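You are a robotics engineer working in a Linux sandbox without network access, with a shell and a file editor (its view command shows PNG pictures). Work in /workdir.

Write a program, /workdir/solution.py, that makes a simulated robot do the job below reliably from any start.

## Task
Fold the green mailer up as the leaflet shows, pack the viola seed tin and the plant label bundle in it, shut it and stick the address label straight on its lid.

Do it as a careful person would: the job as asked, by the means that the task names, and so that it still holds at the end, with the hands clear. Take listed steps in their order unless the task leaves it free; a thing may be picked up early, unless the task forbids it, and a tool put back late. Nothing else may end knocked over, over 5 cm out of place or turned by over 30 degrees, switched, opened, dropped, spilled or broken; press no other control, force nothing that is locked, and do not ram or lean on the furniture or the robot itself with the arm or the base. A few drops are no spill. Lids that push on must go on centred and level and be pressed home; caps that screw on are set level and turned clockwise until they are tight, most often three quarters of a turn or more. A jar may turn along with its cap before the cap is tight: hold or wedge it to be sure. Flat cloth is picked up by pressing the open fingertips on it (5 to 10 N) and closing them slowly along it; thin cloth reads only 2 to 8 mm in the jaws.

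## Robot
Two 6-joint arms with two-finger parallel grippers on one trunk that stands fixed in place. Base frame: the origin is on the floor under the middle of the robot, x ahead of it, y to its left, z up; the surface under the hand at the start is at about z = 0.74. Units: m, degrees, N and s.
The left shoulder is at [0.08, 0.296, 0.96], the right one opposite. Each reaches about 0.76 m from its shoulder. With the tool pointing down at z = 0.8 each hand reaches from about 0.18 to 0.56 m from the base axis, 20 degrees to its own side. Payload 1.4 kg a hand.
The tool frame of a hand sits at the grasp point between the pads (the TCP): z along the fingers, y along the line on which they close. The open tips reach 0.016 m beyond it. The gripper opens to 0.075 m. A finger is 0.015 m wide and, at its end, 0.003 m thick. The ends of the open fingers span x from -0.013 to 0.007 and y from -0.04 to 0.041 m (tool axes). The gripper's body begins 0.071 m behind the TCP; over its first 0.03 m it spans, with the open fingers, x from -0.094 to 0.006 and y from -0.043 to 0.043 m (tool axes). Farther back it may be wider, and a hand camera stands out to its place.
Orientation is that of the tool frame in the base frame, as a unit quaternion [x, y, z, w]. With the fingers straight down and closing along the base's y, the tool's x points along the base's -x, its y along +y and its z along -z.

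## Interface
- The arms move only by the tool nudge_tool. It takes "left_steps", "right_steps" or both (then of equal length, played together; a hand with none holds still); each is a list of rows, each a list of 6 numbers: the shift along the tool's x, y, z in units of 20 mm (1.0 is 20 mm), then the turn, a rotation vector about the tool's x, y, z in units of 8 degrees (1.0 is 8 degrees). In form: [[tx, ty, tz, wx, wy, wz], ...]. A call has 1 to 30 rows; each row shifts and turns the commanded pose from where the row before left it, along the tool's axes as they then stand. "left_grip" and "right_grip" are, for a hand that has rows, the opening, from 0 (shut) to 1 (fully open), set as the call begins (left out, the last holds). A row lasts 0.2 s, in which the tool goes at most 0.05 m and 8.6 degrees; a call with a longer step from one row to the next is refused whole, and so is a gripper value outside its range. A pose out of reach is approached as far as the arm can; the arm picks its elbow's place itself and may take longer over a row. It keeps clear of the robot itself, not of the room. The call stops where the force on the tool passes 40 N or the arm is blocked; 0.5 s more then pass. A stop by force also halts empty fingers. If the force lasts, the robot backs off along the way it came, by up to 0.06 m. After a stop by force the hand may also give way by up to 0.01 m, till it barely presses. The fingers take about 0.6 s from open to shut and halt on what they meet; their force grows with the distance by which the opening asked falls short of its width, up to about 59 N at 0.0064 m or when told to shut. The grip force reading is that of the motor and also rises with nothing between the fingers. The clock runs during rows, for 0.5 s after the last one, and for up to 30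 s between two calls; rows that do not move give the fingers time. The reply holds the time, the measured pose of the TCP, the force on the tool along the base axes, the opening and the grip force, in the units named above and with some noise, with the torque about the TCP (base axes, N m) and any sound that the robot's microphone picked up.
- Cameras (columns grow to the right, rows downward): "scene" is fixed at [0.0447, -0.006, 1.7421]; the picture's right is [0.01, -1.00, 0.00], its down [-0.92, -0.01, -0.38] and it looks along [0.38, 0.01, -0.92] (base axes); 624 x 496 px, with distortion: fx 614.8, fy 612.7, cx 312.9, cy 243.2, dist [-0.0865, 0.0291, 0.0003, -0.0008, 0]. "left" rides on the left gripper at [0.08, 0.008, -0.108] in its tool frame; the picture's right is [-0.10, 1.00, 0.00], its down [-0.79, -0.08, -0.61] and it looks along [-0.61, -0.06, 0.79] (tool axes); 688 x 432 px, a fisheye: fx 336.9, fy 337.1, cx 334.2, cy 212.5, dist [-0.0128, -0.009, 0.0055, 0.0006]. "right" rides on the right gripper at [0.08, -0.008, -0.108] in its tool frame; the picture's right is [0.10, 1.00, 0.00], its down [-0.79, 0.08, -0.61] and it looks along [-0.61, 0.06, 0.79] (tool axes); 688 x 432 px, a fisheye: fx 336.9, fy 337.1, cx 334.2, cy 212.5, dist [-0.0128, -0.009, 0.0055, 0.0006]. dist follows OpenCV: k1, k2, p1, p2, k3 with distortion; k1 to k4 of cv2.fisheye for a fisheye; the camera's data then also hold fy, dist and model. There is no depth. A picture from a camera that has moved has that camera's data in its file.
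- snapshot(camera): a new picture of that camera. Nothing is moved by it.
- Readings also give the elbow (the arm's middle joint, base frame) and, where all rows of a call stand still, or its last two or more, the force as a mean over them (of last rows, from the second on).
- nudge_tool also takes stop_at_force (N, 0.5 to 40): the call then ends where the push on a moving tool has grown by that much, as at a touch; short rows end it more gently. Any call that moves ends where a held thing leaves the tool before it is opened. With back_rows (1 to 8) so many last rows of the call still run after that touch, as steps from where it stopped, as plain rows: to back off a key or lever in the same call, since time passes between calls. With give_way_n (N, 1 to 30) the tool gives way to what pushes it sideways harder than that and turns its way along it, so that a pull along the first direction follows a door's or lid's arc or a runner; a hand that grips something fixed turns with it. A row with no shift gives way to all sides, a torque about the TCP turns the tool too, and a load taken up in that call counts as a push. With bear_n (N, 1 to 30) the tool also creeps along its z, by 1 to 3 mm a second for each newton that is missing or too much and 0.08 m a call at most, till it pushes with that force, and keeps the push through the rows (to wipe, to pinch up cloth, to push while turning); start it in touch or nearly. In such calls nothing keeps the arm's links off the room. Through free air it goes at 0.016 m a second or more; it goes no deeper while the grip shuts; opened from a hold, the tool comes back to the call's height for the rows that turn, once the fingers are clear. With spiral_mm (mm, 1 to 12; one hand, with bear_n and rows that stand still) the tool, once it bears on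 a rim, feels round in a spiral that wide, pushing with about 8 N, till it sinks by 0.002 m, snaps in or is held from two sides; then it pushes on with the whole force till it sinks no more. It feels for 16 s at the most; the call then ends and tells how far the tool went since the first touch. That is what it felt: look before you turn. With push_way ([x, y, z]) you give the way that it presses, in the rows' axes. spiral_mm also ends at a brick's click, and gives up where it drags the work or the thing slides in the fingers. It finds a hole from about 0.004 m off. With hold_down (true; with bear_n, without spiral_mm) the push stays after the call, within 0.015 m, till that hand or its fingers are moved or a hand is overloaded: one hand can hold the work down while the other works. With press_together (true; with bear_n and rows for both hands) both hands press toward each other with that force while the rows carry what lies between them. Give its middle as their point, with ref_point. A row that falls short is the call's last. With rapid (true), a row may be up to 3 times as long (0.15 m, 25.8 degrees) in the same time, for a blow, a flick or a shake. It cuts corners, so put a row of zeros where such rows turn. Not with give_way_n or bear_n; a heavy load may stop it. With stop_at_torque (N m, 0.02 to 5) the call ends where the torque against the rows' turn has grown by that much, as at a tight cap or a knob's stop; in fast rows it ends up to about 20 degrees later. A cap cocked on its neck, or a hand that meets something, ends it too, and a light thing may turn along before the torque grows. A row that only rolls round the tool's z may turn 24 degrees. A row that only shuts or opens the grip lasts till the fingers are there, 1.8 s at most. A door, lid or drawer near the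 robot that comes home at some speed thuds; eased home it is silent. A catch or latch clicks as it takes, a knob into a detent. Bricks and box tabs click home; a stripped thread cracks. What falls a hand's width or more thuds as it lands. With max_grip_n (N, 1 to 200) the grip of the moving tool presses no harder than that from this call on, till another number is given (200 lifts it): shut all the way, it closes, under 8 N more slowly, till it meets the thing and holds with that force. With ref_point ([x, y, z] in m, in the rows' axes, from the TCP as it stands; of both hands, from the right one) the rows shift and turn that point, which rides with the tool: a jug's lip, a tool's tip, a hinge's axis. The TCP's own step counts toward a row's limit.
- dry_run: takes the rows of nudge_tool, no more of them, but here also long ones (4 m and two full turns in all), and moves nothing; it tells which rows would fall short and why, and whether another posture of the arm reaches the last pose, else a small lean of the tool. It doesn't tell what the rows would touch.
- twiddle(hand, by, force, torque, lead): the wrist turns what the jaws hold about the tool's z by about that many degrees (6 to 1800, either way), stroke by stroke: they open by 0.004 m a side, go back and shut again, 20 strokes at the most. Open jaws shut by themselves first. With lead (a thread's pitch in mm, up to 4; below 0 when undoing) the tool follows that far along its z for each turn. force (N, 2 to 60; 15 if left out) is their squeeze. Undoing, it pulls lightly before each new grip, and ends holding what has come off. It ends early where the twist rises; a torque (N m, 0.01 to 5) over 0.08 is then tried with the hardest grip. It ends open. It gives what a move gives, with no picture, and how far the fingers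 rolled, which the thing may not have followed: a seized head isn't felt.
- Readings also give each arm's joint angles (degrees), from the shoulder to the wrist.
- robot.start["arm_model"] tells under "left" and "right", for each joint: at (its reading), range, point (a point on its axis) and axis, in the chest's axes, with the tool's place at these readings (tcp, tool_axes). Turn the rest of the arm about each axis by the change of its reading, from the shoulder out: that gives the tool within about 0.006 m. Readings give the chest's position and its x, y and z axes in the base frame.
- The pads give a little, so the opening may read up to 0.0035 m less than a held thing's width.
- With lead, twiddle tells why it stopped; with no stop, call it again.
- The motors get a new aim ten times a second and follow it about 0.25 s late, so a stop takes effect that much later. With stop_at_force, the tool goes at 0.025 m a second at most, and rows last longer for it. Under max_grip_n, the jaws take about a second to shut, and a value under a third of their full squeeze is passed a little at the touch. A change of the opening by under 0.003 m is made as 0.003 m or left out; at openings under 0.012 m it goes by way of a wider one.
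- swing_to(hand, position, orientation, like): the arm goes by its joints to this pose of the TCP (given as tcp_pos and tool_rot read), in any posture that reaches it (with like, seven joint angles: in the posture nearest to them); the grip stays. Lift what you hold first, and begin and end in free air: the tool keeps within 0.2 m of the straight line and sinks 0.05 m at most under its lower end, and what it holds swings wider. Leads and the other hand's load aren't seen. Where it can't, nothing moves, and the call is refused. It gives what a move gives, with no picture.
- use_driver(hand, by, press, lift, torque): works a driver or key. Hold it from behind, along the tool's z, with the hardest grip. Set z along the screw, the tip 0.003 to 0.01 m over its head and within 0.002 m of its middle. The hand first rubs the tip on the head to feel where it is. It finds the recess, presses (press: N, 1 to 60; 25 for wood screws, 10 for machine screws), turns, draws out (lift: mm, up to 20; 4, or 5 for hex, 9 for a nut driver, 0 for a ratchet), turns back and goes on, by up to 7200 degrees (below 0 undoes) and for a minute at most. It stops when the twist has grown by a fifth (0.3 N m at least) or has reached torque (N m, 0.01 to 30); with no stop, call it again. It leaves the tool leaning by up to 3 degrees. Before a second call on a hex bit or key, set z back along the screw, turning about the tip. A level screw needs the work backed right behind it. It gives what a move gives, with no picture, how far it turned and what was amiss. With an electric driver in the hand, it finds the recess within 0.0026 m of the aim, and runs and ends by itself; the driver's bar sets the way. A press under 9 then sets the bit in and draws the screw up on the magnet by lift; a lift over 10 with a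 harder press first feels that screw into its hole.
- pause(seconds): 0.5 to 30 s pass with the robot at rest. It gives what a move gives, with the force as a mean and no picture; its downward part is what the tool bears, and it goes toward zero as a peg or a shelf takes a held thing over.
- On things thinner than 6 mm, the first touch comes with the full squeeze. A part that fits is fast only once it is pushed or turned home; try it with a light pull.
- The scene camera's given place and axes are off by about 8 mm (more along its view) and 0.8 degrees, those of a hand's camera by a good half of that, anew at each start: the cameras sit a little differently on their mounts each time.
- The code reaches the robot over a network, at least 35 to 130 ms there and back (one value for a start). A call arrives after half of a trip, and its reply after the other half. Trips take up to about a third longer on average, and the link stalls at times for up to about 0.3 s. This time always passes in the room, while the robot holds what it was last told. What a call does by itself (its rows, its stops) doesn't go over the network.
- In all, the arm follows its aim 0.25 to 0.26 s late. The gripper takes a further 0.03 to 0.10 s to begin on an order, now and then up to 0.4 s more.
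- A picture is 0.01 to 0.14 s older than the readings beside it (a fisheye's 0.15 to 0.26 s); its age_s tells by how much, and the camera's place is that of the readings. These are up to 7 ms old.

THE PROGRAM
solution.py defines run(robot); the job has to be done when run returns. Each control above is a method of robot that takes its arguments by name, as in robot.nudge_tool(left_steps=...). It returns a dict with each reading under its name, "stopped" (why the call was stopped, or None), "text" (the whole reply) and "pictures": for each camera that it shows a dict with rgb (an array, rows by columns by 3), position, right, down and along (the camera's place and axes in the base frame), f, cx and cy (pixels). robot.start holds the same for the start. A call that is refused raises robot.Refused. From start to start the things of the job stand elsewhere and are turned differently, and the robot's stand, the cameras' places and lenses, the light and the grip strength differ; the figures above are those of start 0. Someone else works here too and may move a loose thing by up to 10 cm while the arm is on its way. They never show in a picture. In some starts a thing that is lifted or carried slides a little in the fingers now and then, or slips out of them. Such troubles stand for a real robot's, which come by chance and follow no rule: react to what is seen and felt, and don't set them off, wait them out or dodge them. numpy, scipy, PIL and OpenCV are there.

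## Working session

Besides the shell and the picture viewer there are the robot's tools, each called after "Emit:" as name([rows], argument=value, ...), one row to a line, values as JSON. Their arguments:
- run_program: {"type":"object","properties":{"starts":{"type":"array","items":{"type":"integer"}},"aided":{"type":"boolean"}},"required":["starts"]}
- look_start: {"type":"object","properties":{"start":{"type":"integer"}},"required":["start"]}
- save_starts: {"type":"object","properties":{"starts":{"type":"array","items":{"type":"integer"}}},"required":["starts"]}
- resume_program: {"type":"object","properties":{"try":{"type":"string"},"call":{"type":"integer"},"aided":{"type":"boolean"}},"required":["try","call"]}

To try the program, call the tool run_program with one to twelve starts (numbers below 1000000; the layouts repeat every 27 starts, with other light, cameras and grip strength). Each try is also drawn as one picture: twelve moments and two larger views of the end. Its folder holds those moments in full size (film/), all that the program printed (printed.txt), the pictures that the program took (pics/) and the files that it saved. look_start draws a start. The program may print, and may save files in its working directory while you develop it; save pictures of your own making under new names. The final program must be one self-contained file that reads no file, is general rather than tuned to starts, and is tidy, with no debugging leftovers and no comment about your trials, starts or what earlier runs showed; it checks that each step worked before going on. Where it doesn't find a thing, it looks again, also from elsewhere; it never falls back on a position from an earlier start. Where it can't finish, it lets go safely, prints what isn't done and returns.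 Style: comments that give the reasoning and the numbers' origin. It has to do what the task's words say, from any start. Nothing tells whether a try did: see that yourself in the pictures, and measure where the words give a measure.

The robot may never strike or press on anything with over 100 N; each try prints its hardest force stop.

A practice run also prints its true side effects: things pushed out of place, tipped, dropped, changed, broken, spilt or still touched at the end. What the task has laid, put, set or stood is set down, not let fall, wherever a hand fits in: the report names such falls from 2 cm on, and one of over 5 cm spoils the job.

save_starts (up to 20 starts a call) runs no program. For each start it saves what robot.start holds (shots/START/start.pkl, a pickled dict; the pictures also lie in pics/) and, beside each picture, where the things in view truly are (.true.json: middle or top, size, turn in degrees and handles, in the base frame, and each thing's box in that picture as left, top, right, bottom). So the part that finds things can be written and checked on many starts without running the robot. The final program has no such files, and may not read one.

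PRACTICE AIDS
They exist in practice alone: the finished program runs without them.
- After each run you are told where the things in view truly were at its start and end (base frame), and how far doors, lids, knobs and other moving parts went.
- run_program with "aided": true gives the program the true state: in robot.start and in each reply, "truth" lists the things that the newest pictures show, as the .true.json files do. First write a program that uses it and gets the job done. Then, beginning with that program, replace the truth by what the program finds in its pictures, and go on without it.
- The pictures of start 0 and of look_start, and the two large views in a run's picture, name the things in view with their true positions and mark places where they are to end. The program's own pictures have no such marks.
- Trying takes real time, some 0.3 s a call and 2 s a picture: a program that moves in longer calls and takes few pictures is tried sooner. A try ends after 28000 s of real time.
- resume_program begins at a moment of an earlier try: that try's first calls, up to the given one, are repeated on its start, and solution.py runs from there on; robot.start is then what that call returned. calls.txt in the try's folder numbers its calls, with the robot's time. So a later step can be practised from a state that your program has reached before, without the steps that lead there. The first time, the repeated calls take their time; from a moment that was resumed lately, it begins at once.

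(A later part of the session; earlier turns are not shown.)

```bash
cd /workdir && cat src/1_base.py | sed -n 1,190p
```

```text
"""Fold the green mailer, pack it, shut it and label it.

Lengths are in mm, forces in N and angles in degrees; only joint angles are in radians.

The mailer's frame has its origin under the middle of the floor panel, u toward the lid,
v to the left and z up. Every motion is written once, for the left hand in that frame, and
is mirrored in v for the right hand.
"""
import re
from collections import namedtuple
from contextlib import suppress
from copy import copy

import cv2
import numpy as np
from scipy import ndimage
from scipy.optimize import least_squares
from scipy.spatial import KDTree
from scipy.spatial.transform import Rotation

X, Y, Z = np.eye(3)
MIRROR = np.diag([1.0, -1.0, 1.0])
DOWN = np.diag([-1.0, 1.0, -1.0])  # fingers down, closing along v, camera toward the robot
TABLE_Z = 740.0


class Trouble(Exception):
    """A step did not go as meant."""


# ---------------------------------------------------------------------------- geometry

def vec(*values):
    return np.array(values, float)


def norm(v):
    return np.linalg.norm(v, axis=-1)


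def unit(v):
    v = np.asarray(v, float)
    return v / (norm(v)[..., None] + 1e-12)


def rotation(rotvec):
    x, y, z = rotvec
    angle = np.sqrt(x * x + y * y + z * z) + 1e-12
    k = np.array([[0, -z, y], [z, 0, -x], [-y, x, 0]]) / angle
    return np.eye(3) + np.sin(angle) * k + (1 - np.cos(angle)) * k @ k


def rotvec_of(matrix):
    return Rotation.from_matrix(matrix).as_rotvec()


def about(axis, degrees):
    return rotation(axis * np.radians(degrees))


def flat_frame(x, y, yaw, z=TABLE_Z):
    """Origin and axes of something that lies level."""
    return vec(x, y, z), about(Z, yaw)


def grid(*ticks):
    return np.stack(np.meshgrid(*ticks, indexing='ij'), -1).reshape(-1, len(ticks)).astype(float)


def leaning(along_u, along_v, yaw=0):
    """Tool down, turned by yaw, its fingers then swung toward +u and +v by these angles."""
    return rotation(np.radians([along_v, -along_u, 0])) @ about(Z, yaw) @ DOWN


def pointing(fingers, closing):
    """Tool with its fingers along one direction, closing as nearly as can be along the other."""
    z = unit(fingers)
    y = unit(closing - z * (closing @ z))
    return np.stack([np.cross(y, z), y, z], 1)


# ---------------------------------------------------------------------------- the mailer

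THICKNESS = 2.8
FLOOR_U, FLOOR_V = 53.5, 93.3  # the creases round the floor
LID_U, TUCK_U = 114.2, 218.2  # where lid and tuck flap begin
EAR_V, WING_V = 90.0, 81.7  # where ears and lid wings begin
INNER_V, RIM_V = 161.2, 219.0  # where the inner side wall begins and ends

Panel = namedtuple('Panel', 'parent crease outward outline')


def build_panels():
    """The flat blank, as measured in rectified pictures. The right half's names end in _r."""
    def whole(*left):
        return list(left) + [(u, -v) for u, v in reversed(left)]

    panels = {
        'floor': Panel(None, None, None, whole((FLOOR_U, FLOOR_V), (-FLOOR_U, FLOOR_V))),
        'front': Panel('floor', -FLOOR_U * X, -X, whole((-FLOOR_U, EAR_V), (-113.5, EAR_V))),
        'back': Panel('floor', FLOOR_U * X, X, whole((LID_U, EAR_V), (FLOOR_U, EAR_V))),
        'lid': Panel('back', LID_U * X, X, whole((TUCK_U, WING_V), (LID_U, WING_V))),
        'tuck': Panel('lid', TUCK_U * X, X, whole((272.4, 58), (267, 72), (254, 77), (TUCK_U, 77))),
    }
    ear = [(56, EAR_V), (111.5, EAR_V), (110, 114), (95.5, 138), (56, 138)]
    sides = {
        'front_ear': ('front', EAR_V, [(-u, v) for u, v in reversed(ear)]),
        'back_ear': ('back', EAR_V, ear),
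        'wing': ('lid', WING_V, [(117, WING_V), (210.5, WING_V), (192.5, 133.7), (160, 133.7),
                                 (141.5, 120.5), (125, 103.5), (117.5, 90)]),
        'outer': ('floor', FLOOR_V, [(-54.7, FLOOR_V), (54.7, FLOOR_V), (54.7, 154.3), (-54.7, 154.3)]),
        'top': ('outer', 154.3, [(-50.3, 154.3), (50.3, 154.3), (50.3, INNER_V), (-50.3, INNER_V)]),
        'inner': ('top', INNER_V, [(-50.3, INNER_V), (50.3, INNER_V), (47.5, RIM_V), (-47.5, RIM_V)]),
    }
    for name, (parent, v, outline) in sides.items():
        panels[name] = Panel(parent, v * Y, Y, outline)
        panels[name + '_r'] = Panel(parent + '_r' if parent in sides else parent, -v * Y, -Y,
                                    [(a, -b) for a, b in reversed(outline)])
    return panels


PANELS = build_panels()
NAMES = list(PANELS)
CREASES = NAMES[1:]


def lineage(name):
    return [] if name is None else lineage(PANELS[name].parent) + [name]


def folded(name, angles):
    """The shift and turn that take a panel from the flat blank to its folded place."""
    panel = PANELS[name]
    if panel.parent is None:
        return np.zeros(3), np.eye(3)
    shift, turn = folded(panel.parent, angles)
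    hinge = panel.crease + THICKNESS / 2 * Z
    fold = about(vec(panel.outward[1], -panel.outward[0], 0), angles.get(name, 0))
    return shift + turn @ (hinge - fold @ hinge), turn @ fold


def spot(name, u, v, z=THICKNESS / 2, **angles):
    """Where the blank's point (u, v, z) of that panel is at these crease angles."""
    shift, turn = folded(name, angles)
    return shift + turn @ vec(u, v, z)


def facing(name, **angles):
    """The normal of the panel's inner face."""
    return folded(name, angles)[1][:, 2]


def filling(outline, spacing):
    """Evenly spread points inside an outline."""
    corners = np.array(outline, np.float32)
    ticks = [np.arange(low + spacing / 2, high, spacing) for low, high in zip(corners.min(0), corners.max(0))]
    inside = [p for p in grid(*ticks) if cv2.pointPolygonTest(corners, tuple(p), True) > 3]
    return np.array([[*p, THICKNESS / 2] for p in inside]).reshape(-1, 3)


class Mailer:
    """Where the mailer lies and how far each crease is folded."""

    # Every outline is padded to eight edges, so that all panels fit in one array.
    EDGES = np.array([[[(*p.outline[(i + k) % len(p.outline)], THICKNESS / 2) for k in (0, 1)]
                       for i in range(8)] for p in PANELS.values()])
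    DOTS = [filling(p.outline, 16) for p in PANELS.values()]
    CARRIES = {crease: np.array([crease in lineage(name) for name in NAMES]) for crease in CREASES}

    def __init__(self, pose, angles=None):
        self.pose = np.array(pose, float)  # x, y, yaw
        self.angles = {**dict.fromkeys(CREASES, 0.0), **(angles or {})}
        self.frame = origin, axes = flat_frame(*self.pose)
        places = [folded(name, self.angles) for name in NAMES]
        self.shifts = np.array([origin + axes @ shift for shift, _ in places])
        self.turns = np.array([axes @ turn for _, turn in places])
        self.edges = self.shifts[:, None, None] + np.einsum('pij,pekj->peki', self.turns, self.EDGES)

    def with_angles(self, **angles):
        return Mailer(self.pose, {**self.angles, **angles})

    def dots(self):
        return np.vstack([shift + dots @ turn.T for shift, turn, dots in zip(self.shifts, self.turns, self.DOTS)])

    def hinge(self, crease):
        i, panel = NAMES.index(crease), PANELS[crease]
        return (self.shifts[i] + self.turns[i] @ (panel.crease + THICKNESS / 2 * Z),
                self.turns[i] @ np.cross(panel.outward, Z))
```

```bash
cd /workdir && sed -n 1,130p src/7_fold.py; grep -n "def hold_side" -A32 src/*.py | head -80
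```

```text
# ---------------------------------------------------------------------------- folding

PAD = vec(5, OPEN / 2, 16)  # the front corner of the outer finger's pad, with the jaws open
READY = To(vec(-20, 195, 120), leaning(10, -25))  # beside the mailer, with all of it in view
OVERLOOK = To(vec(-15, 180, 190), leaning(0, -25, -90))  # from there the front wall is not seen edge-on
SIDE_HOLD = To(vec(-15, 89.5, 30), leaning(40, 0))  # leaning well clear of the upright lid


def finger(offset):
    """The end of the finger that stands this far out along the closing line."""
    return vec(-3, offset, 16)


def jaws_on(panel, u, v, approach, flip=1, **angles):
    """Jaws on a panel's point, coming from a given direction."""
    return spot(panel, u, v, **angles), pointing(-unit(approach), -flip * facing(panel, **angles))


def flap_in_line(parent, approach, **angles):
    """The angle at which a side flap of that panel points along the approach."""
    return np.degrees(np.arctan2(approach @ facing(parent, **angles), approach[1]))


class Holder(Surveyor):
    """Holding the mailer still, and shifting it."""

    def stand_by(self, arms, place):
        """Near the chest, or when much turned, the mailer's own frame would be a poor guide."""
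        x, y, yaw = self.mailer.pose
        frame = flat_frame(max(x, 350), y, np.clip(yaw, -15, 15))
        self.move({arm: [place._replace(push=0)] for arm in arms}, frame=frame, stride=35, still=AT_REST // 2)
        for arm in arms:
            if norm(self.at(arm, frame=frame) - place.point) > 6:  # the count of the command has gone astray
                self.settle(arm)
                self.go(arm, place, frame=frame)

    def ready(self, *arms):
        self.stand_by(arms, READY)

    def side_views(self, *arms):
        """Pictures from above the side walls; the hands end ready."""
        self.ready(*arms)
        self.stand_by(arms, OVERLOOK)
        pictures = [self.picture(arm.name) for arm in arms]
        self.ready(*arms)
        return pictures

    def pin(self, arm, u, v, turn, force, gap=41, via=()):
        """Press the card on the table with both fingertips; one alone would let it swivel."""
        if arm.push.any():
            self.unpin(arm)
        self.go(arm, *via, To(vec(u, v, 28), turn), gap=gap, stride=30)
        self.go(arm, To(vec(u, v, 11)), To(vec(u, v, 3), rows=3), To(push=-force * Z, rows=5))
        self.look()
        self.check(norm(self.at(arm)[:2] - (u, v)) < 20, 'the mailer was not under the hand')

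    def unpin(self, arm, *then):
        self.go(arm, To(push=0), To(self.aimed_at(arm) + 24 * Z), *then)

    def hold_floor(self, arm, u=8, v=33, turn=leaning(34, -6), gap=41):
        """In over the side, between the ears, leaning away from the upright lid."""
        self.pin(arm, u, v, turn, 13, gap, via=[To(vec(-30, 150, 100), turn), To(vec(u - 28, v, 90))])

    def leave_floor(self, arm):
        self.unpin(arm, To(vec(-20, 45, 90)), To(vec(-25, 150, 105)))
        self.ready(arm)

    def grip_side(self, arm):
        """Pinch a finished side wall, which is 9 mm thick. A folded wing would come within 14 mm
        of the hand's body, and nearer as the lid sways, so then the hand stays that much farther back."""
        hold = SIDE_HOLD.point - 14 * (self.angles(arm)['wing'] > 45) * SIDE_HOLD.turn[:, 2]
        self.go(arm, To(SIDE_HOLD.point + vec(-40, 0, 70), SIDE_HOLD.turn), gap=36, stride=30)
        self.go(arm, To(hold + vec(-10, 0, 30)), To(hold), stride=12, still=1)
        self.pinch(arm, 40, between=(6, 13))

    def hold_side(self, arm):
        self.grip_side(arm)
        self.go(arm, To(push=-14 * Z))
        self.look()

    def leave_side(self, arm):
        point = self.at(arm)
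        self.go(arm, To(point + 3 * Z, push=0, rows=3))
        self.go(arm, To(rows=2), To(vec(point[0] - 30, point[1], 95)), gap=30)
        self.ready(arm)

    def slide(self, arm, pose):
        """Move the tray by a side wall."""
        self.stand_by([self.other(arm)], READY._replace(point=READY.point + norm(pose[:2] - self.mailer.pose[:2]) * Y))
        self.grip_side(arm)
        point, turn = arm.local(arm.true_pose(arm.q), self.mailer.frame, TIP)
        self.mailer = Mailer(pose, self.mailer.angles)
        self.go(arm, To(point + 2 * Z, turn), stride=15, still=1)
        self.leave_side(arm)
        self.ready(self.other(arm))
        self.look()

    def drag(self, grip, lean, pose):
        """Slide the blank under a fingertip on each side. It trails, so the hands go a little farther."""
        (origin, axes), goal = self.mailer.frame, flat_frame(*pose)
        ends = {arm: arm.mirror @ axes.T @ (goal[0] + goal[1] @ arm.mirror @ grip - origin) for arm in self.arms}
        rows = 4 + int(max(norm(end - grip) for end in ends.values()) / 12)
        turn = leaning(lean, -20, -80)
        self.move({arm: [To(grip + vec(0, 30, 80), turn), To(grip + 30 * Z)] for arm in ends}, gap=0, stride=35)
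        self.move({arm: [To(grip + 11 * Z), To(grip + 3 * Z, rows=2), To(push=-6 * Z)] for arm in ends})
        self.move({arm: [To(push=3.5 * unit(end - grip) - 6 * Z),
                         To(end + 7 * unit(end - grip) + 3 * Z, arm.mirror @ axes.T @ goal[1] @ arm.mirror @ turn, rows=rows),
                         To(rows=2), To(end + 3 * Z, push=-4 * Z), To(push=0), To(end + 40 * Z)] for arm, end in ends.items()})
        self.mailer = Mailer(pose, self.mailer.angles)
        self.ready(*self.arms)
        self.look()

    def ways_to_shift(self):
        """Each is a method and its arguments, to which the new pose is to be added."""
        if self.mailer.angles['lid'] > 80:
            return [(Holder.drag, vec(0, 62, 61), lean) for lean in (0, 18)]
        finished = [(Holder.slide, arm) for arm in self.arms if arm.own('outer') in self.locked]
        back = self.mailer.angles['back']
        grips = [(vec(0, 135, 0), lean) for lean in (0, 18) if lean or back < 60]
        grips += [(vec(82, 112, 0), lean) for lean in (0, 18) if back < 8]
        return finished or [(Holder.drag, *grip) for grip in grips]


class Folder(Holder):
    """The folds. Card springs back to about 0.6 of the farthest it was held for 15 s, so each
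    crease is taken far past its place and held there."""

    def prise(self, arm, panel, u, edge, lean, shares, farthest, thrust, lift):
        """Card that lies flat cannot be pinched. Pushed against its cut edge, a pad has friction
        enough to lift it and set a first fold. shares say how the creases split that fold."""
src/7_fold.py:76:    def hold_side(self, arm):
src/7_fold.py-77-        self.grip_side(arm)
src/7_fold.py-78-        self.go(arm, To(push=-14 * Z))
src/7_fold.py-79-        self.look()
src/7_fold.py-80-
src/7_fold.py-81-    def leave_side(self, arm):
src/7_fold.py-82-        point = self.at(arm)
src/7_fold.py-83-        self.go(arm, To(point + 3 * Z, push=0, rows=3))
src/7_fold.py-84-        self.go(arm, To(rows=2), To(vec(point[0] - 30, point[1], 95)), gap=30)
src/7_fold.py-85-        self.ready(arm)
src/7_fold.py-86-
src/7_fold.py-87-    def slide(self, arm, pose):
src/7_fold.py-88-        """Move the tray by a side wall."""
src/7_fold.py-89-        self.stand_by([self.other(arm)], READY._replace(point=READY.point + norm(pose[:2] - self.mailer.pose[:2]) * Y))
src/7_fold.py-90-        self.grip_side(arm)
src/7_fold.py-91-        point, turn = arm.local(arm.true_pose(arm.q), self.mailer.frame, TIP)
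src/7_fold.py-92-        self.mailer = Mailer(pose, self.mailer.angles)
src/7_fold.py-93-        self.go(arm, To(point + 2 * Z, turn), stride=15, still=1)
src/7_fold.py-94-        self.leave_side(arm)
src/7_fold.py-95-        self.ready(self.other(arm))
src/7_fold.py-96-        self.look()
src/7_fold.py-97-
src/7_fold.py-98-    def drag(self, grip, lean, pose):
src/7_fold.py-99-        """Slide the blank under a fingertip on each side. It trails, so the hands go a little farther."""
src/7_fold.py-100-        (origin, axes), goal = self.mailer.frame, flat_frame(*pose)
src/7_fold.py-101-        ends = {arm: arm.mirror @ axes.T @ (goal[0] + goal[1] @ arm.mirror @ grip - origin) for arm in self.arms}
src/7_fold.py-102-        rows = 4 + int(max(norm(end - grip) for end in ends.values()) / 12)
src/7_fold.py-103-        turn = leaning(lean, -20, -80)
src/7_fold.py-104-        self.move({arm: [To(grip + vec(0, 30, 80), turn), To(grip + 30 * Z)] for arm in ends}, gap=0, stride=35)
src/7_fold.py-105-        self.move({arm: [To(grip + 11 * Z), To(grip + 3 * Z, rows=2), To(push=-6 * Z)] for arm in ends})
src/7_fold.py-106-        self.move({arm: [To(push=3.5 * unit(end - grip) - 6 * Z),
src/7_fold.py-107-                         To(end + 7 * unit(end - grip) + 3 * Z, arm.mirror @ axes.T @ goal[1] @ arm.mirror @ turn, rows=rows),
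src/7_fold.py-108-                         To(rows=2), To(end + 3 * Z, push=-4 * Z), To(push=0), To(end + 40 * Z)] for arm, end in ends.items()})
```

```bash
cd /workdir && cat src/A_job.py; grep -n "hold_side\|leave_side\|grip_side" src/*.py
```

```text
# ---------------------------------------------------------------------------- the whole job

NOMINAL = (400, 0, 0)
POSE_TICKS = np.arange(260, 471, 10), np.arange(-195, 196, 15), np.arange(-36, 37, 4)
POSES, POSE_SHAPE = grid(*POSE_TICKS), tuple(map(len, POSE_TICKS))
# The room wanted at each joint's ends, and how much a degree less counts. A straight elbow has no
# reach left for a push; a wrist at its end merely holds the hand askew, which does no harm up to 30 degrees.
EASY_LOW, EASY_HIGH = JOINT_LOW + np.radians([5, 5, 15, 5, 5, 0]), JOINT_HIGH - np.radians([5, 5, 3, 5, 5, 0])
JOINT_WEIGHT = vec(1, 1, 0.35, 0.5, 0.5, 0.15)


def placed(points, poses):
    """Points of the mailer at its nominal pose, with the mailer at each of these poses."""
    axes = Rotation.from_euler('z', poses[:, 2:], degrees=True).as_matrix()
    return (points - flat_frame(*NOMINAL)[0]) @ axes.transpose(0, 2, 1) + (poses * [1, 1, 0] + TABLE_Z * Z)[:, None]


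def thinned(rows, step):
    """One row from each cell of that size."""
    return np.unique(np.rint(rows / step), axis=0, return_index=True)[1]


def cell_of(poses):
    cells = np.rint((poses - POSES[0]) / [ticks[1] - ticks[0] for ticks in POSE_TICKS]).astype(int)
    return np.ravel_multi_index(np.moveaxis(cells, -1, 0), POSE_SHAPE, mode='clip')


def steps_from(pose, free):
    """How many cells away each pose is, going through free ones only."""
    steps = np.full(POSE_SHAPE, np.inf)
    steps.flat[cell_of(pose)] = 0
    for _ in range(60):
        steps = np.minimum(steps, np.where(free.reshape(POSE_SHAPE), ndimage.minimum_filter(steps, 3) + 1, np.inf))
    return steps.ravel()


class Rehearsal(Labeller):
    """Goes through a step without the robot, to tell what it would be like with the mailer elsewhere."""

    def __init__(self, job, step, *arguments):
        self.__dict__.update(job.__dict__)
        self.left, self.right = self.arms = copy(job.left), copy(job.right)
        self.mailer, self.notes = Mailer(NOMINAL, job.mailer.angles), {arm: [] for arm in self.arms}
        self.card = [self.mailer.dots()]
        self.move({arm: [READY._replace(push=0)] for arm in self.arms}, gap=OPEN / 2)
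        step(self, *[getattr(self, a.name) if isinstance(a, Arm) else a for a in arguments])

    def move(self, paths, frame=None, tip=TIP, gap=None, **_):
        for arm, steps in paths.items():
            arm.gap = arm.gap if gap is None else gap
            for step in steps:
                end, tool, arm.push = arm.goal(step, frame or self.mailer.frame, arm.mirror @ tip)
                arm.aim = tcp, _ = end - tool @ arm.mirror @ tip, tool
                arm.q = arm.joints_for(tcp, tool)
                fingers = [[x, side * (arm.gap / 2 + y), z, r] for x, y, z, r in FINGER_BALLS for side in (-1, 1)]
                balls = np.vstack([fingers, HAND_BALLS])
                balls[:, :3] = tcp + balls[:, :3] @ tool.T
                self.notes[arm].append((tcp, tool, balls, chest_guards(*arm.command(arm.q, arm.push, arm.mirror @ tip))))

    def look(self, *_):
        self.mailer, self.expected = self.mailer.with_angles(**self.expected), {}
        self.card.append(self.mailer.dots())

    def picture(self, camera):
        pass

    def sight_at(self, *_):
        return Sighting(1, None, np.zeros(3), 0)

    def press_side(self, arm):
        pass

    def call(self, control, **arguments):
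        return {'stopped': None}

    def check(self, ok, complaint):
        pass

    def costs(self, poses, reaching_in=False):
        """For each pose, the sum of the squares of what is lacking in reach and in room."""
        if len(poses) > 600:  # in batches, to spare memory
            return np.concatenate([self.costs(part, reaching_in) for part in np.array_split(poses, 20)])
        card, elbow_room = np.vstack(self.card), 55 * reaching_in
        card = card[thinned(card, 22)]
        lacks = [0.5 * (22 + elbow_room - self.room.clearance(placed(card, poses), elbow_room).min(1)),
                 0.5 * (10 + self.room.lookup(self.room.outside, placed(self.mailer.edges[0, :4, 0], poses)).max(1))]
        turns, standing = Rotation.from_euler('z', poses[:, 2:], degrees=True).as_matrix(), KDTree(self.card[0])
        for arm, notes in self.notes.items():
            tcps, tools, balls, guards = map(np.array, zip(*notes))
            some = thinned(np.c_[tcps, 150 * tools.reshape(-1, 9)], 30)
            hand = placed(tcps[some], poses), turns[:, None] @ tools[some]
            q, motor = arm.joints_for(*hand), arm.motor(*hand)
            beyond = np.degrees(np.maximum(EASY_LOW - q, q - EASY_HIGH)).max(1)
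            lacks += list((JOINT_WEIGHT * beyond + 0.5 * np.maximum(beyond - 32, 0)).T)
            lacks.append(0.5 * (14 - arm.chest_room(placed(guards[some].reshape(-1, 3), poses).reshape(len(poses), -1, 4, 3)).min(1)))
            balls = balls.reshape(-1, 4)
            balls = balls[thinned(balls, 16)]
            for room in ((self.room.clearance(placed(balls[:, :3], poses)) - balls[:, 3]).min(1),
                         self.room.clearance(motor).min(1) - MOTOR_RADIUS):
                lacks.append(0.5 * (10 - room) + 0.5 * np.maximum(-room, 0))  # a real knock counts double
            # Where the motor stands depends on the way to the shoulder, so it may meet the upright lid.
            beside_lid = (motor - (poses * [1, 1, 0] + TABLE_Z * Z)[:, None]) @ turns + self.mailer.frame[0]
            lacks.append(0.5 * (4 + 11 * reaching_in + MOTOR_RADIUS - standing.query(beside_lid, distance_upper_bound=50)[0].min(1)))
            pressing = balls[balls[:, 2] < TABLE_Z + 12, :3]
            lacks.append(0.5 * (15 + self.room.lookup(self.room.outside, placed(pressing, poses)).max(1, initial=-99)))
        self.lacks = np.maximum(lacks, 0)
        return (self.lacks ** 2).sum(0)


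class Job(Labeller):

    def __init__(self, robot):
        super().__init__(robot)
        self.done = []

    def place_for(self, step, options, reaching_in=False):
        """Shift the mailer to where that step has reach and room enough, unless it has so here.
        options are the arguments that the step may be given, each with a cost of its own; the best
        of them is returned."""
        for thing in self.loose:
            self.notice(thing, self.pictures, 130)
        self.room.update(self.pictures)
        needs, costs = [(Rehearsal(self, step, *option), extra) for option, extra in options.items()], None
        for patience in (9, 30, 80, np.inf):  # each further shift has to be worth more
            staying = [need.costs(self.mailer.pose[None], reaching_in)[0] + extra for need, extra in needs]
            self.planned(needs[np.argmin(staying)][0], self.mailer.pose, reaching_in)
            if min(staying) < patience:
                break
            if costs is None:  # a shift misses by about a cell, so the neighbours count too
                costs = np.min([ndimage.uniform_filter(need.costs(POSES, reaching_in).reshape(POSE_SHAPE), 3) + extra
                                for need, extra in needs], 0).ravel()
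            if not self.shift(costs, min(staying) - patience):
                break
        return list(options)[np.argmin(staying)]

    def shift(self, costs, limit):
        """To the pose that costs least, round what is in the way; not if that costs over the limit."""
        ways = self.ways_to_shift()
        trials = [Rehearsal(self, *way, vec(*NOMINAL)) for way in ways]
        at_end = np.array([trial.costs(POSES) for trial in trials])
        card = trials[0].card[0][thinned(trials[0].card[0], 22)]
        room = self.room.clearance(placed(card, POSES)).min(1)
        free = room >= min(18, room[cell_of(self.mailer.pose)])
        away = steps_from(self.mailer.pose, free)
        costs = costs + at_end.min(0) / 2 + (away / 9) ** 2 + norm((POSES - NOMINAL) / (40, 60, 16)) ** 2
        goal = POSES[costs.argmin()]
        if costs.min() > limit + 3:
            return False
        to_go = steps_from(goal, free) + norm((POSES - goal) / (100, 100, 30))
        for _ in range(3):
            here = self.mailer.pose
            straight = free[cell_of(here + np.linspace(0.15, 1, 12)[:, None, None] * (POSES - here))].all(0)
            efforts = at_end + [trial.costs(here[None]) for trial in trials]
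            best = np.where(straight, to_go + np.sqrt(at_end.min(0)) / 10, np.inf).argmin()
            self.planned(None, POSES[best], goal)
            way, *how = ways[efforts[:, best].argmin()]
            way(self, *how, POSES[best])
            if to_go[best] < 2:
                break
        return True

    def planned(self, *_):
        pass

    def report(self, text):
        print(text)

    def room_at(self, arm, step):
        centres, radii = arm.balls(arm.joints_at(step, self.mailer.frame))
        return (self.room.clearance(centres) - radii).min()

    def withdraw(self):
        """Take the push out, let go of the card and draw the hands back along their fingers, then
        out to the sides. A hand that cannot go yet tries again once the other has gone."""
        for arm in self.arms:
            arm.resync(arm.sent)
        for arm in 2 * sorted(self.arms, key=lambda arm: arm is self.carrier()):
            try:
                self.move({hand: [To(rows=4)] for hand in self.arms})
                point, turn = arm.local(arm.aim, self.mailer.frame, TIP)
                if point[2] < 100 or point[1] < 150 and point[2] < 230:
                    ways = [To(point - back * turn[:, 2] + up * Z) for back, up in ((70, 10), (50, 40), (30, 70))]
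                    self.go(arm, To(rows=2), max(ways, key=lambda way: min(15, self.room_at(arm, way))), stride=12,
                            gap=None if arm is self.carrier() else min(OPEN, arm.gap + 14))
                u, v, z = self.at(arm)
                self.go(arm, To(vec(u, max(v, READY.point[1]), max(z, 100))))
            except Trouble as trouble:
                self.report(f'While backing off: {trouble}.')
                arm.resync(arm.sent)

    def back_off(self):
        """After a mishap the creases may be anywhere, so it takes a good look."""
        if self.room is None:
            return self.park(*self.arms)
        self.withdraw()
        for arm in self.arms:
            self.settle(arm)
        self.look(*self.side_views(*[arm for arm in self.arms if arm is not self.carrier()]), unsure=True)

    def give_up(self):
        if self.room is not None:
            self.withdraw()
            if self.carrier():
                self.put_back()
        self.park(*self.arms)

    def attempt(self, title, step, options, tries=5):
        for count in range(tries):
            try:
                if count:
                    self.back_off()
                if step in (Job.survey, Job.pack, Job.label):  # these see to the mailer's place themselves
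                    step(self, *next(iter(options)))
                else:
                    step(self, *self.place_for(step, options))
                self.done.append(title)
                return
            except Trouble as trouble:
                self.report(f'While trying to {title}: {trouble}.')
        raise Trouble(f'{tries} tries to {title} failed')

    def steps(self):
        """Each with the arguments that it may be given: where there is a choice, either hand."""
        left, right = {(self.left,): 0}, {(self.right,): 0}
        either, now = {**left, **right}, {arm: self.angles(arm) for arm in self.arms}
        open_sides = {(arm,): 0 for arm in self.arms if arm.own('outer') not in self.locked}
        begun = {(arm,): 0 for arm, in open_sides if now[arm]['top'] + now[arm]['inner'] > 12}
        # A wing that was prised up is flattened again by the hand that folds the back wall by it.
        by_wing = {(arm,): 40 * (now[self.other(arm)]['wing'] > 12) for arm in self.arms}
        return [('find everything', Job.survey, {(): 0}),
                ('lift the back wall', Job.lift_back_wall, by_wing),
                ('fold the back wall', Job.overfold_back_wall, by_wing),
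                ('fold the front wall', Job.fold_front_wall, either),
                ('fold the right ears', Job.fold_ears, right),
                ('fold the left ears', Job.fold_ears, left),
                ('fold one side wall', Job.fold_side, begun or open_sides),
                ('fold the other side wall', Job.fold_side, open_sides),
                ('pack the seed tin', Job.pack, {(TIN,): 0}),
                ('pack the label bundle', Job.pack, {(BUNDLE,): 0}),
                ('fold the tuck flap', Job.fold_tuck, either),
                ('fold the left wing', Job.fold_wing, left),
                ('fold the right wing', Job.fold_wing, right),
                ('shut the lid', Job.shut, either),
                ('stick on the label', Job.label, {(): 0})]

    def finish(self):
        try:
            while len(self.done) < len(self.steps()):
                self.attempt(*self.steps()[len(self.done)])
            print('The mailer is folded, packed, shut and labelled.')
        except (Trouble, ArithmeticError, ValueError, cv2.error) as trouble:
            print(f'Giving up: {trouble}. Not done:', ', '.join(title for title, *_ in self.steps() if title not in self.done))
            with suppress(Trouble):
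                self.give_up()


def run(robot):
    Job(robot).finish()
src/7_fold.py:68:    def grip_side(self, arm):
src/7_fold.py:76:    def hold_side(self, arm):
src/7_fold.py:77:        self.grip_side(arm)
src/7_fold.py:81:    def leave_side(self, arm):
src/7_fold.py:90:        self.grip_side(arm)
src/7_fold.py:94:        self.leave_side(arm)
src/7_fold.py:442:        self.leave_side(arm)
src/7_fold.py:475:            self.hold_side(helper)
src/7_fold.py:487:            self.leave_side(helper)
src/8_pack.py:160:        self.hold_side(self.other(arm))
src/8_pack.py:181:        self.leave_side(self.other(arm))
src/8_pack.py:205:        self.hold_side(self.other(arm))
src/8_pack.py:226:        self.leave_side(self.other(arm))
```

```bash
cd /workdir && for s in 453 454 450; do echo == $s; grep -E "^== s|lwt=|rwt=|click" runs/150_start$s/log.txt | grep -v LOOK | cut -c1-150 | sed -n 1,60p | awk '/s6/{f=1} f' | head -42; done
```

```text
== 453
== s6 fold one side wall call 248 clock 602.1 MB 466
288   prised liw=16 lwt=3 | d [ 1. -2.] 0 L[  3 121  88][ -5 -11  -2]g74.5 R[ 4 33  6][ 0 -1  3]g41.3
297   top liw=6 lbe=102 lwt=2 low=87 | d [ 2. -2.] 0 L[  2  91 107][ 2 -2 -1]g2.2 R[ 5 33  6][ 1 -1  3]g41.0
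310   arc liw=43 lbe=102 lwt=74 lfe=106 low=91 | d [ 1. -1.] 0 L[ 3 93 48][-1  3 -2]g50.0 R[ -2 131   8][0 0 5]g41.0
313   down liw=61 lbe=95 lwt=87 lfe=95 fw=85 | d [ 1. -1.] 0 L[ 5 76 23][ 5 -1  5]g36.0 R[ -2 131   8][0 0 5]g41.0
315   squeezed liw=111 lbe=90 lwt=69 lfe=90 | d [ 1. -2.] 0 L[ 6 90 23][6 0 8]g8.5 R[ -1 131   8][0 0 5]g41.0
  ! 319 heard: click, click
320   16 liw=100 lwt=80 | d [ 1. -2.] 0 L[ 5 92 16][5 2 2]g9.2 R[ -1 131   8][0 0 5]g41.0
== s7 fold the other side wall call 328 clock 729.6 MB 466
365   prised row=14 riw=22 rwt=42 | d [3. 1.] 0 L[-13  90  28][ 3 -2 -2]g8.8 R[  3 133  85][-5  1 -5]g75.0
372   pinched rwt=22 | d [ 3. -0.] 0 L[-14  89  28][ 3 -2 -2]g8.8 R[  4 191  30][ 4 -1  3]g2.5
374   top rbe=101 row=81 rfe=88 riw=1 rwt=10 | d [3. 1.] 0 L[-14  89  28][ 3 -2 -2]g8.8 R[  2  96 112][2 4 4]g2.2
382   arc rbe=100 row=90 rfe=90 riw=26 rwt=92 | d [ 3. -4.] 0 L[-14  85  28][ 4 -4 -2]g9.0 R[ 4 95 44][ 0  5 -6]g50.3
385   down rbe=90 riw=45 rwt=100 | d [ 3. -4.] 0 L[-14  86  28][ 4 -3 -2]g9.0 R[ 4 79 27][ 4  2 10]g36.2
387   squeezed fw=86 riw=112 rwt=68 | d [ 4. -3.] 1 L[-14  87  28][ 4 -2 -2]g9.0 R[ 5 92 29][ 5  2 14]g8.5
390   10 riw=102 rwt=78 | d [ 4. -3.] 1 L[-14  87  28][ 4 -2 -2]g9.0 R[ 3 92 25][ 3  2 11]g9.2
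  ! 391 heard: click, click
392   16 riw=99 rwt=81 | d [ 4. -2.] 0 L[-14  87  28][ 4 -2 -2]g9.0 R[ 3 93 21][3 3 7]g9.5
== s8 pack the seed tin call 401 clock 847.4 MB 466
== s9 pack the label bundle call 433 clock 891.6 MB 466
== s10 fold the tuck flap call 473 clock 958.5 MB 466
499   top l=-5 riw=86 rwt=95 tf=116 | d [-3.  0.] -6 L[ 19  58 165][-18   3  25]g7.0 R[-21  88  24][-5 -3 -6]g9.7
== s11 fold the left wing call 509 clock 1043.0 MB 466
514   pinched fw=89 rwt=93 | d [ 1. -3.] 0 L[-13  88  29][ 2 -1 -1]g8.8
526   pinched fw=89 riw=87 rwt=93 | d [1. 2.] 0 R[-12  89  31][3 0 1]g9.0
533   pinched llw=0 riw=87 rwt=93 | d [-0. -0.] 0 L[ 53 103 116][-1  1 -2]g2.0 R[-17  90  29][ 0 -1 -1]g9.0
544   wing llw=157 l=-6 fw=90 riw=86 rwt=94 tf=71 | d [-0.  1.] 0 L[ 42  50 123][11  0  8]g0.0 R[-17  89  28][ 2 -2 -2]g9.0
== s12 fold the right wing call 552 clock 1137.2 MB 466
557   pinched fw=89 rwt=93 | d [ 1. -2.] 0 L[-24  90  41][0 0 0]g8.8
569   pinched liw=103 lwt=77 fw=89 rwt=93 | d [ 1. -2.] 0 L[-23  90  40][ 1  0 -1]g8.8
576   pinched liw=103 lwt=77 llw=91 riw=86 rwt=93 | d [ 2. -0.] 0 L[-26  92  36][-2  0 -5]g9.0 R[ 55 101 116][ 0 -1 -2]g2.0
587   wing liw=102 rlw=152 lwt=78 llw=88 l=-6 riw=86 rwt=93 tf=70 | d [1. 0.] 0 L[-28  93  36][-2 -1 -4]g9.0 R[ 40  49 123][10 -1  9]g0.0
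== s13 shut the lid call 595 clock 1230.8 MB 466
600   pinched liw=103 lwt=77 llw=88 fw=89 rwt=93 | d [ 1. -2.] 0 L[-23  90  40][1 1 0]g8.8
611   press liw=102 lwt=77 l=9 rwt=93 tf=124 | d [ 1. -1.] 0 L[ 32   8 145][ -7   4 -15]g39.8
== s14 stick on the label call 631 clock 1298.8 MB 466
632   hold 0 liw=102 lwt=77 fw=89 riw=87 rwt=93 tf=88 | d [1. 0.] 0 L[ -4 174 130][-3 -2 -2]g52.2
647   score 0.80 [ 7. -3. -0.] 0.0 liw=102 lwt=77 riw=87 rwt=93 | d [-0.  1.] 0 L[ -6 175 129][-4 -1 -3]g52.2 R[-14  19 115][0 0 0]g0.3
673   score 0.83 [ 0.5 -0.   0. ] -0.6 liw=102 lwt=77 riw=87 rwt=93 | d [-0.  0.] 0 
== 454
== s6 fold one side wall call 234 clock 575.8 MB 466
269   pinched liw=27 fw=86 rfe=93 lbe=103 lwt=6 | d [ 0. -1.] 0 L[ -2 191  26][-2 -2  0]g2.3 R[ 5 31  5][ 1 -3  2]g40.5
271   top liw=8 lwt=-1 low=87 | d [ 0. -1.] 0 L[  0  92 105][ 0 -1 -3]g2.3 R[ 6 31  5][ 2 -3  2]g40.5
284   arc liw=47 rfe=93 lfe=104 lbe=102 lwt=72 low=91 | d [-1. -0.] 0 L[ 5 92 46][ 2  3 -4]g50.2 R[  1 131   7][3 0 4]g40.3
287   down liw=65 fw=86 lfe=94 lbe=92 lwt=84 | d [-1.  0.] 0 L[ 3 77 22][3 0 4]g35.9 R[  1 131   7][3 0 4]g40.3
289   squeezed liw=112 lfe=90 lwt=68 | d [-0. -0.] 0 L[ 5 91 21][5 1 6]g8.4 R[  1 131   7][3 1 4]g40.3
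292   10 liw=103 lwt=77 | d [-0. -0.] 0 L[ 3 90 18][3 0 4]g9.2 R[  1 131   7][4 1 4]g40.3
  ! 293 heard: click, click
294   16 liw=98 lwt=82 | d [-0. -0.] 0 L[ 1 91  7][ 1  1 -7]g9.2 R[  1 131   7][4 1 4]g40.3
== s7 fold the other side wall call 302 clock 679.3 MB 466
324   prised row=27 riw=20 rwt=26 | d [-1.  2.] 0 L[-16  93  25][ 0  0 -5]g8.8 R[  6 129  86][-2 -4 -4]g75.0
331   pinched rfe=92 row=4 riw=14 rwt=16 | d [-2. -0.] 0 L[-17  92  25][ 1 -1 -5]g8.8 R[ -1 189  30][-1 -3  3]g2.3
333   top row=87 riw=1 rwt=5 | d [-1.  2.] 1 L[-17  91  25][ 1 -1 -5]g8.8 R[  1  89 111][ 1 -4  3]g2.3
341   arc rfe=93 row=84 riw=23 rwt=88 | d [-2. -3.] 0 L[-18  88  25][ 1 -2 -5]g9.0 R[ 4 96 49][ 1  7 -1]g50.2
344   down rbe=94 row=90 riw=46 rwt=99 | d [-2. -3.] 1 L[-17  88  25][ 1 -2 -5]g9.0 R[ 9 78 28][ 9  1 11]g35.7
346   squeezed fw=87 rfe=90 rbe=90 riw=108 rwt=72 | d [-1. -3.] 1 L[-17  88  25][ 1 -2 -5]g9.0 R[10 91 30][10  1 15]g8.4
  ! 348 heard: click, click
349   10 riw=100 rwt=81 | d [-1. -3.] 1 L[-17  88  25][ 2 -2 -5]g9.0 R[ 9 91 25][ 9  1 11]g9.2
== s8 pack the seed tin call 358 clock 767.5 MB 466
== s9 pack the label bundle call 390 clock 811.8 MB 466
== s10 fold the tuck flap call 430 clock 875.9 MB 466
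449   pinched fw=89 lwt=79 | d [-1.  3.] 0 R[-12  88  31][ 3 -2  1]g8.8
456   pinched lwt=79 tf=13 l=2 | d [3. 1.] -2 L[ 48  53 198][-2 -2  0]g2.7 R[-14  89  27][ 1 -3 -3]g9.0
458   top riw=92 tf=119 rwt=89 l=-5 | d [-1. -1.] -4 L[ 26  57 157][-13   2  17]g9.5 R[-18  89  25][-3 -2 -5]g9.7
== s11 fold the left wing call 468 clock 961.8 MB 466
472   pinched fw=89 riw=88 lwt=79 rwt=92 | d [-0.  2.] 0 R[-14  89  30][1 0 0]g8.8
479   pinched riw=88 lwt=79 rwt=92 | d [0. 2.] 0 L[ 57 100 116][ 1 -2 -2]g2.3 R[-16  89  26][-2  0 -4]g8.8
490   wing riw=87 llw=153 lwt=79 tf=71 rwt=93 l=-8 | d [-0.  1.] 0 L[ 42  49 123][11  0  8]g0.0 R[-18  90  26][-1 -1 -4]g8.8
== s12 fold the right wing call 498 clock 1035.2 MB 466
502   pinched liw=101 fw=90 llw=89 lwt=79 rwt=92 | d [-0. -2.] 0 L[-22  89  40][ 2 -1  0]g8.8
509   pinched liw=101 fw=90 riw=87 llw=89 lwt=79 rlw=4 rwt=92 | d [-1.  2.] 0 L[-26  94  37][-1  0 -4]g8.8 R[ 55 103 118][0 1 0]g2.1
520   wing liw=100 riw=87 llw=89 rlw=147 tf=71 rwt=92 l=-8 | d [-1.  1.] 0 L[-26  93  37][ 1  0 -4]g8.8 R[ 40  50 124][9 1 9]g0.0
550   pinched liw=101 riw=87 llw=89 lwt=79 rwt=92 | d [ 0. -3.] 0 L[-23  89  42][1 0 1]g8.8
556   wing liw=101 riw=87 llw=89 lwt=79 rlw=164 tf=71 rwt=92 l=-9 | d [-2.  1.] 0 L[-28  93  38][-2  0 -3]g8.8 R[ 50  47 125][11  0  9]g0.0
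== s13 shut the lid call 564 clock 1183.7 MB 466
569   pinched liw=102 llw=89 lwt=78 tf=71 rwt=92 | d [-0. -2.] 0 L[-23  90  40][ 1  1 -1]g8.8
580   press liw=101 riw=87 llw=89 lwt=78 tf=116 rwt=92 l=10 | d [-0. -0.] 0 R[ 36   6 152][-8  2 -9]g40.1
== s14 stick on the label call 600 clock 1250.0 MB 466
601   hold 1 liw=102 fw=89 riw=87 lwt=78 rwt=92 | d [-1. -0.] 0 R[-19 173 132][-1  1  0]g52.5
616   score 0.76 [-3.  -6.5  0. ] -0.3 liw=102 riw=87 rlw=98 lwt=78 rwt=92 l=91 | d [-1. -0.] 0 R[-15  21 115][-1  2  0]g0.4
642   score 0.82 [-0.5  1.5  0. ] 0.6 liw=102 riw=87 rlw=98 lwt=78 rwt=92 | d [-1. -0.] 0 
== 450
== s6 fold one side wall call 237 clock 595.1 MB 479
272   prised row=20 riw=27 rwt=31 | d [-0. -0.] 0 L[ 8 30  7][ 3 -2  4]g40.6 R[  5 132  84][-4  0 -6]g74.5
279   pinched rbe=101 fw=89 riw=15 rwt=16 | d [-2.  1.] 0 L[ 6 32  7][ 3 -3  4]g40.6 R[ -1 189  29][-1 -3  3]g2.3
281   top row=86 riw=3 rwt=6 | d [-2.  1.] 0 L[ 6 31  7][ 4 -3  4]g40.6 R[ -1  91 105][-1 -1 -3]g2.3
294   arc rbe=99 row=90 riw=46 rwt=75 | d [-2.  1.] 0 L[  0 130   9][ 4 -1  6]g40.6 R[ 2 93 46][-1  4 -4]g49.9
297   down rbe=93 fw=89 riw=63 rwt=85 | d [-2.  0.] 0 L[  0 130   9][ 4 -1  6]g40.2 R[ 5 75 24][ 5 -2  7]g36.3
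299   squeezed rbe=90 rfe=90 riw=111 rwt=69 | d [-2.  1.] 0 L[  0 130   9][ 4 -1  6]g40.2 R[ 6 89 25][ 6 -1 10]g8.6
304   squeezed riw=106 rwt=74 | d [-2.  1.] 0 L[  1 130   9][ 5 -1  6]g40.6 R[ 6 90 23][6 0 8]g8.6
307   10 riw=101 rwt=79 | d [-2.  1.] 0 L[  1 130   9][ 5 -1  6]g40.6 R[ 4 89 20][ 4 -1  6]g9.4
  ! 308 heard: click, click
309   16 riw=98 rwt=82 | d [-2.  1.] 0 L[  1 130   9][ 5 -1  6]g40.2 R[ 3 91  6][ 3  1 -8]g9.4
== s7 fold the other side wall call 317 clock 726.6 MB 479
334   prised low=18 lwt=31 liw=31 | d [-0.  0.] 0 L[  5 130  85][-3 -3 -5]g74.9 R[-16  90  25][-1 -2 -5]g9.0
343   top low=78 lwt=6 liw=4 | d [ 3. -2.] -1 L[  5  97 118][ 5  4 10]g2.7 R[-14  89  25][ 1 -3 -5]g9.0
351   lid llw=-62 l=2 lwt=8 fw=89 liw=9 | d [-2.  5.] 0 L[ 90 104 112][ 6 -3  2]g0.0 R[-18  84  25][ 2 -5 -5]g9.0
358   arc lbe=96 low=90 lwt=99 fw=89 liw=31 | d [-2.  5.] 0 L[ 2 96 41][-1  6 -9]g49.9 R[-17  84  25][ 3 -6 -5]g9.4
363   squeezed lfe=90 lbe=90 lwt=69 liw=111 | d [-1.  4.] 0 L[ 6 92 24][6 2 9]g8.6 R[-17  85  24][ 3 -5 -6]g9.0
366   10 lwt=74 liw=106 | d [-1.  4.] 0 L[ 4 92 21][4 2 7]g9.0 R[-17  85  24][ 3 -5 -6]g9.4
  ! 367 heard: click, click
368   16 lwt=83 liw=98 | d [-1.  4.] 0 L[ 2 93 10][ 2  3 -4]g9.4 R[-17  84  24][ 3 -5 -6]g9.4
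== s8 pack the seed tin call 377 clock 821.7 MB 479
== s9 pack the label bundle call 422 clock 889.8 MB 479
== s10 fold the tuck flap call 462 clock 957.1 MB 479
488   top tf=117 l=-2 riw=92 rwt=89 | d [ 2. -1.] -7 L[  8  56 162][-18   1  25]g9.4 R[-21  89  21][-6 -1 -9]g10.1
== s11 fold the left wing call 498 clock 1043.7 MB 479
502   pinched riw=90 rwt=91 | d [-0.  3.] 0 R[-13  88  30][ 2 -2  0]g9.0
509   pinched llw=-4 fw=89 riw=90 rwt=91 | d [0. 3.] 0 L[ 51 100 117][ 0 -1 -1]g2.0 R[-16  89  27][-1 -1 -3]g9.0
520   wing llw=157 l=-6 riw=88 rwt=92 | d [-1.  3.] 0 L[ 42  48 122][11 -2  8]g0.0 R[-17  89  27][ 1 -2 -3]g9.0
== s12 fold the right wing call 528 clock 1118.9 MB 479
532   pinched fw=90 rwt=91 | d [-0. -1.] 0 L[-22  88  39][ 2 -1 -1]g9.0
539   pinched riw=88 rwt=91 | d [-1.  1.] 0 L[-25  91  36][ 0 -1 -4]g9.0 R[ 54 102 118][0 0 0]g2.3
550   wing tf=66 l=-6 rlw=154 rwt=91 | d [-1.  1.] 0 L[-26  91  36][ 1 -2 -4]g9.0 R[ 45  49 123][11  0  8]g0.0
== s13 shut the lid call 558 clock 1193.9 MB 479
563   pinched rwt=91 | d [ 0. -1.] 0 L[-21  88  40][ 3 -1  0]g9.0
574   press tf=121 l=10 riw=89 rwt=91 | d [-0.  0.] 0 R[ 31   7 148][ -9   3 -12]g40.2
== s14 stick on the label call 594 clock 1263.5 MB 479
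595   hold 0 tf=88 l=91 riw=89 rwt=90 | d [-1.  1.] 0 R[-10 173 132][-3  0 -1]g52.3
609   score 0.78 [-2.  0. -0.] 0.6 l=91 riw=89 rwt=90 | d [-1.  2.] 0 R[-19  20 115][-5  1  0]g0.4
635   score 0.82 [ 2. -0.  0.] 0.6 l=91 riw=89 rwt=90 | d [-1.  1.] 0 
```

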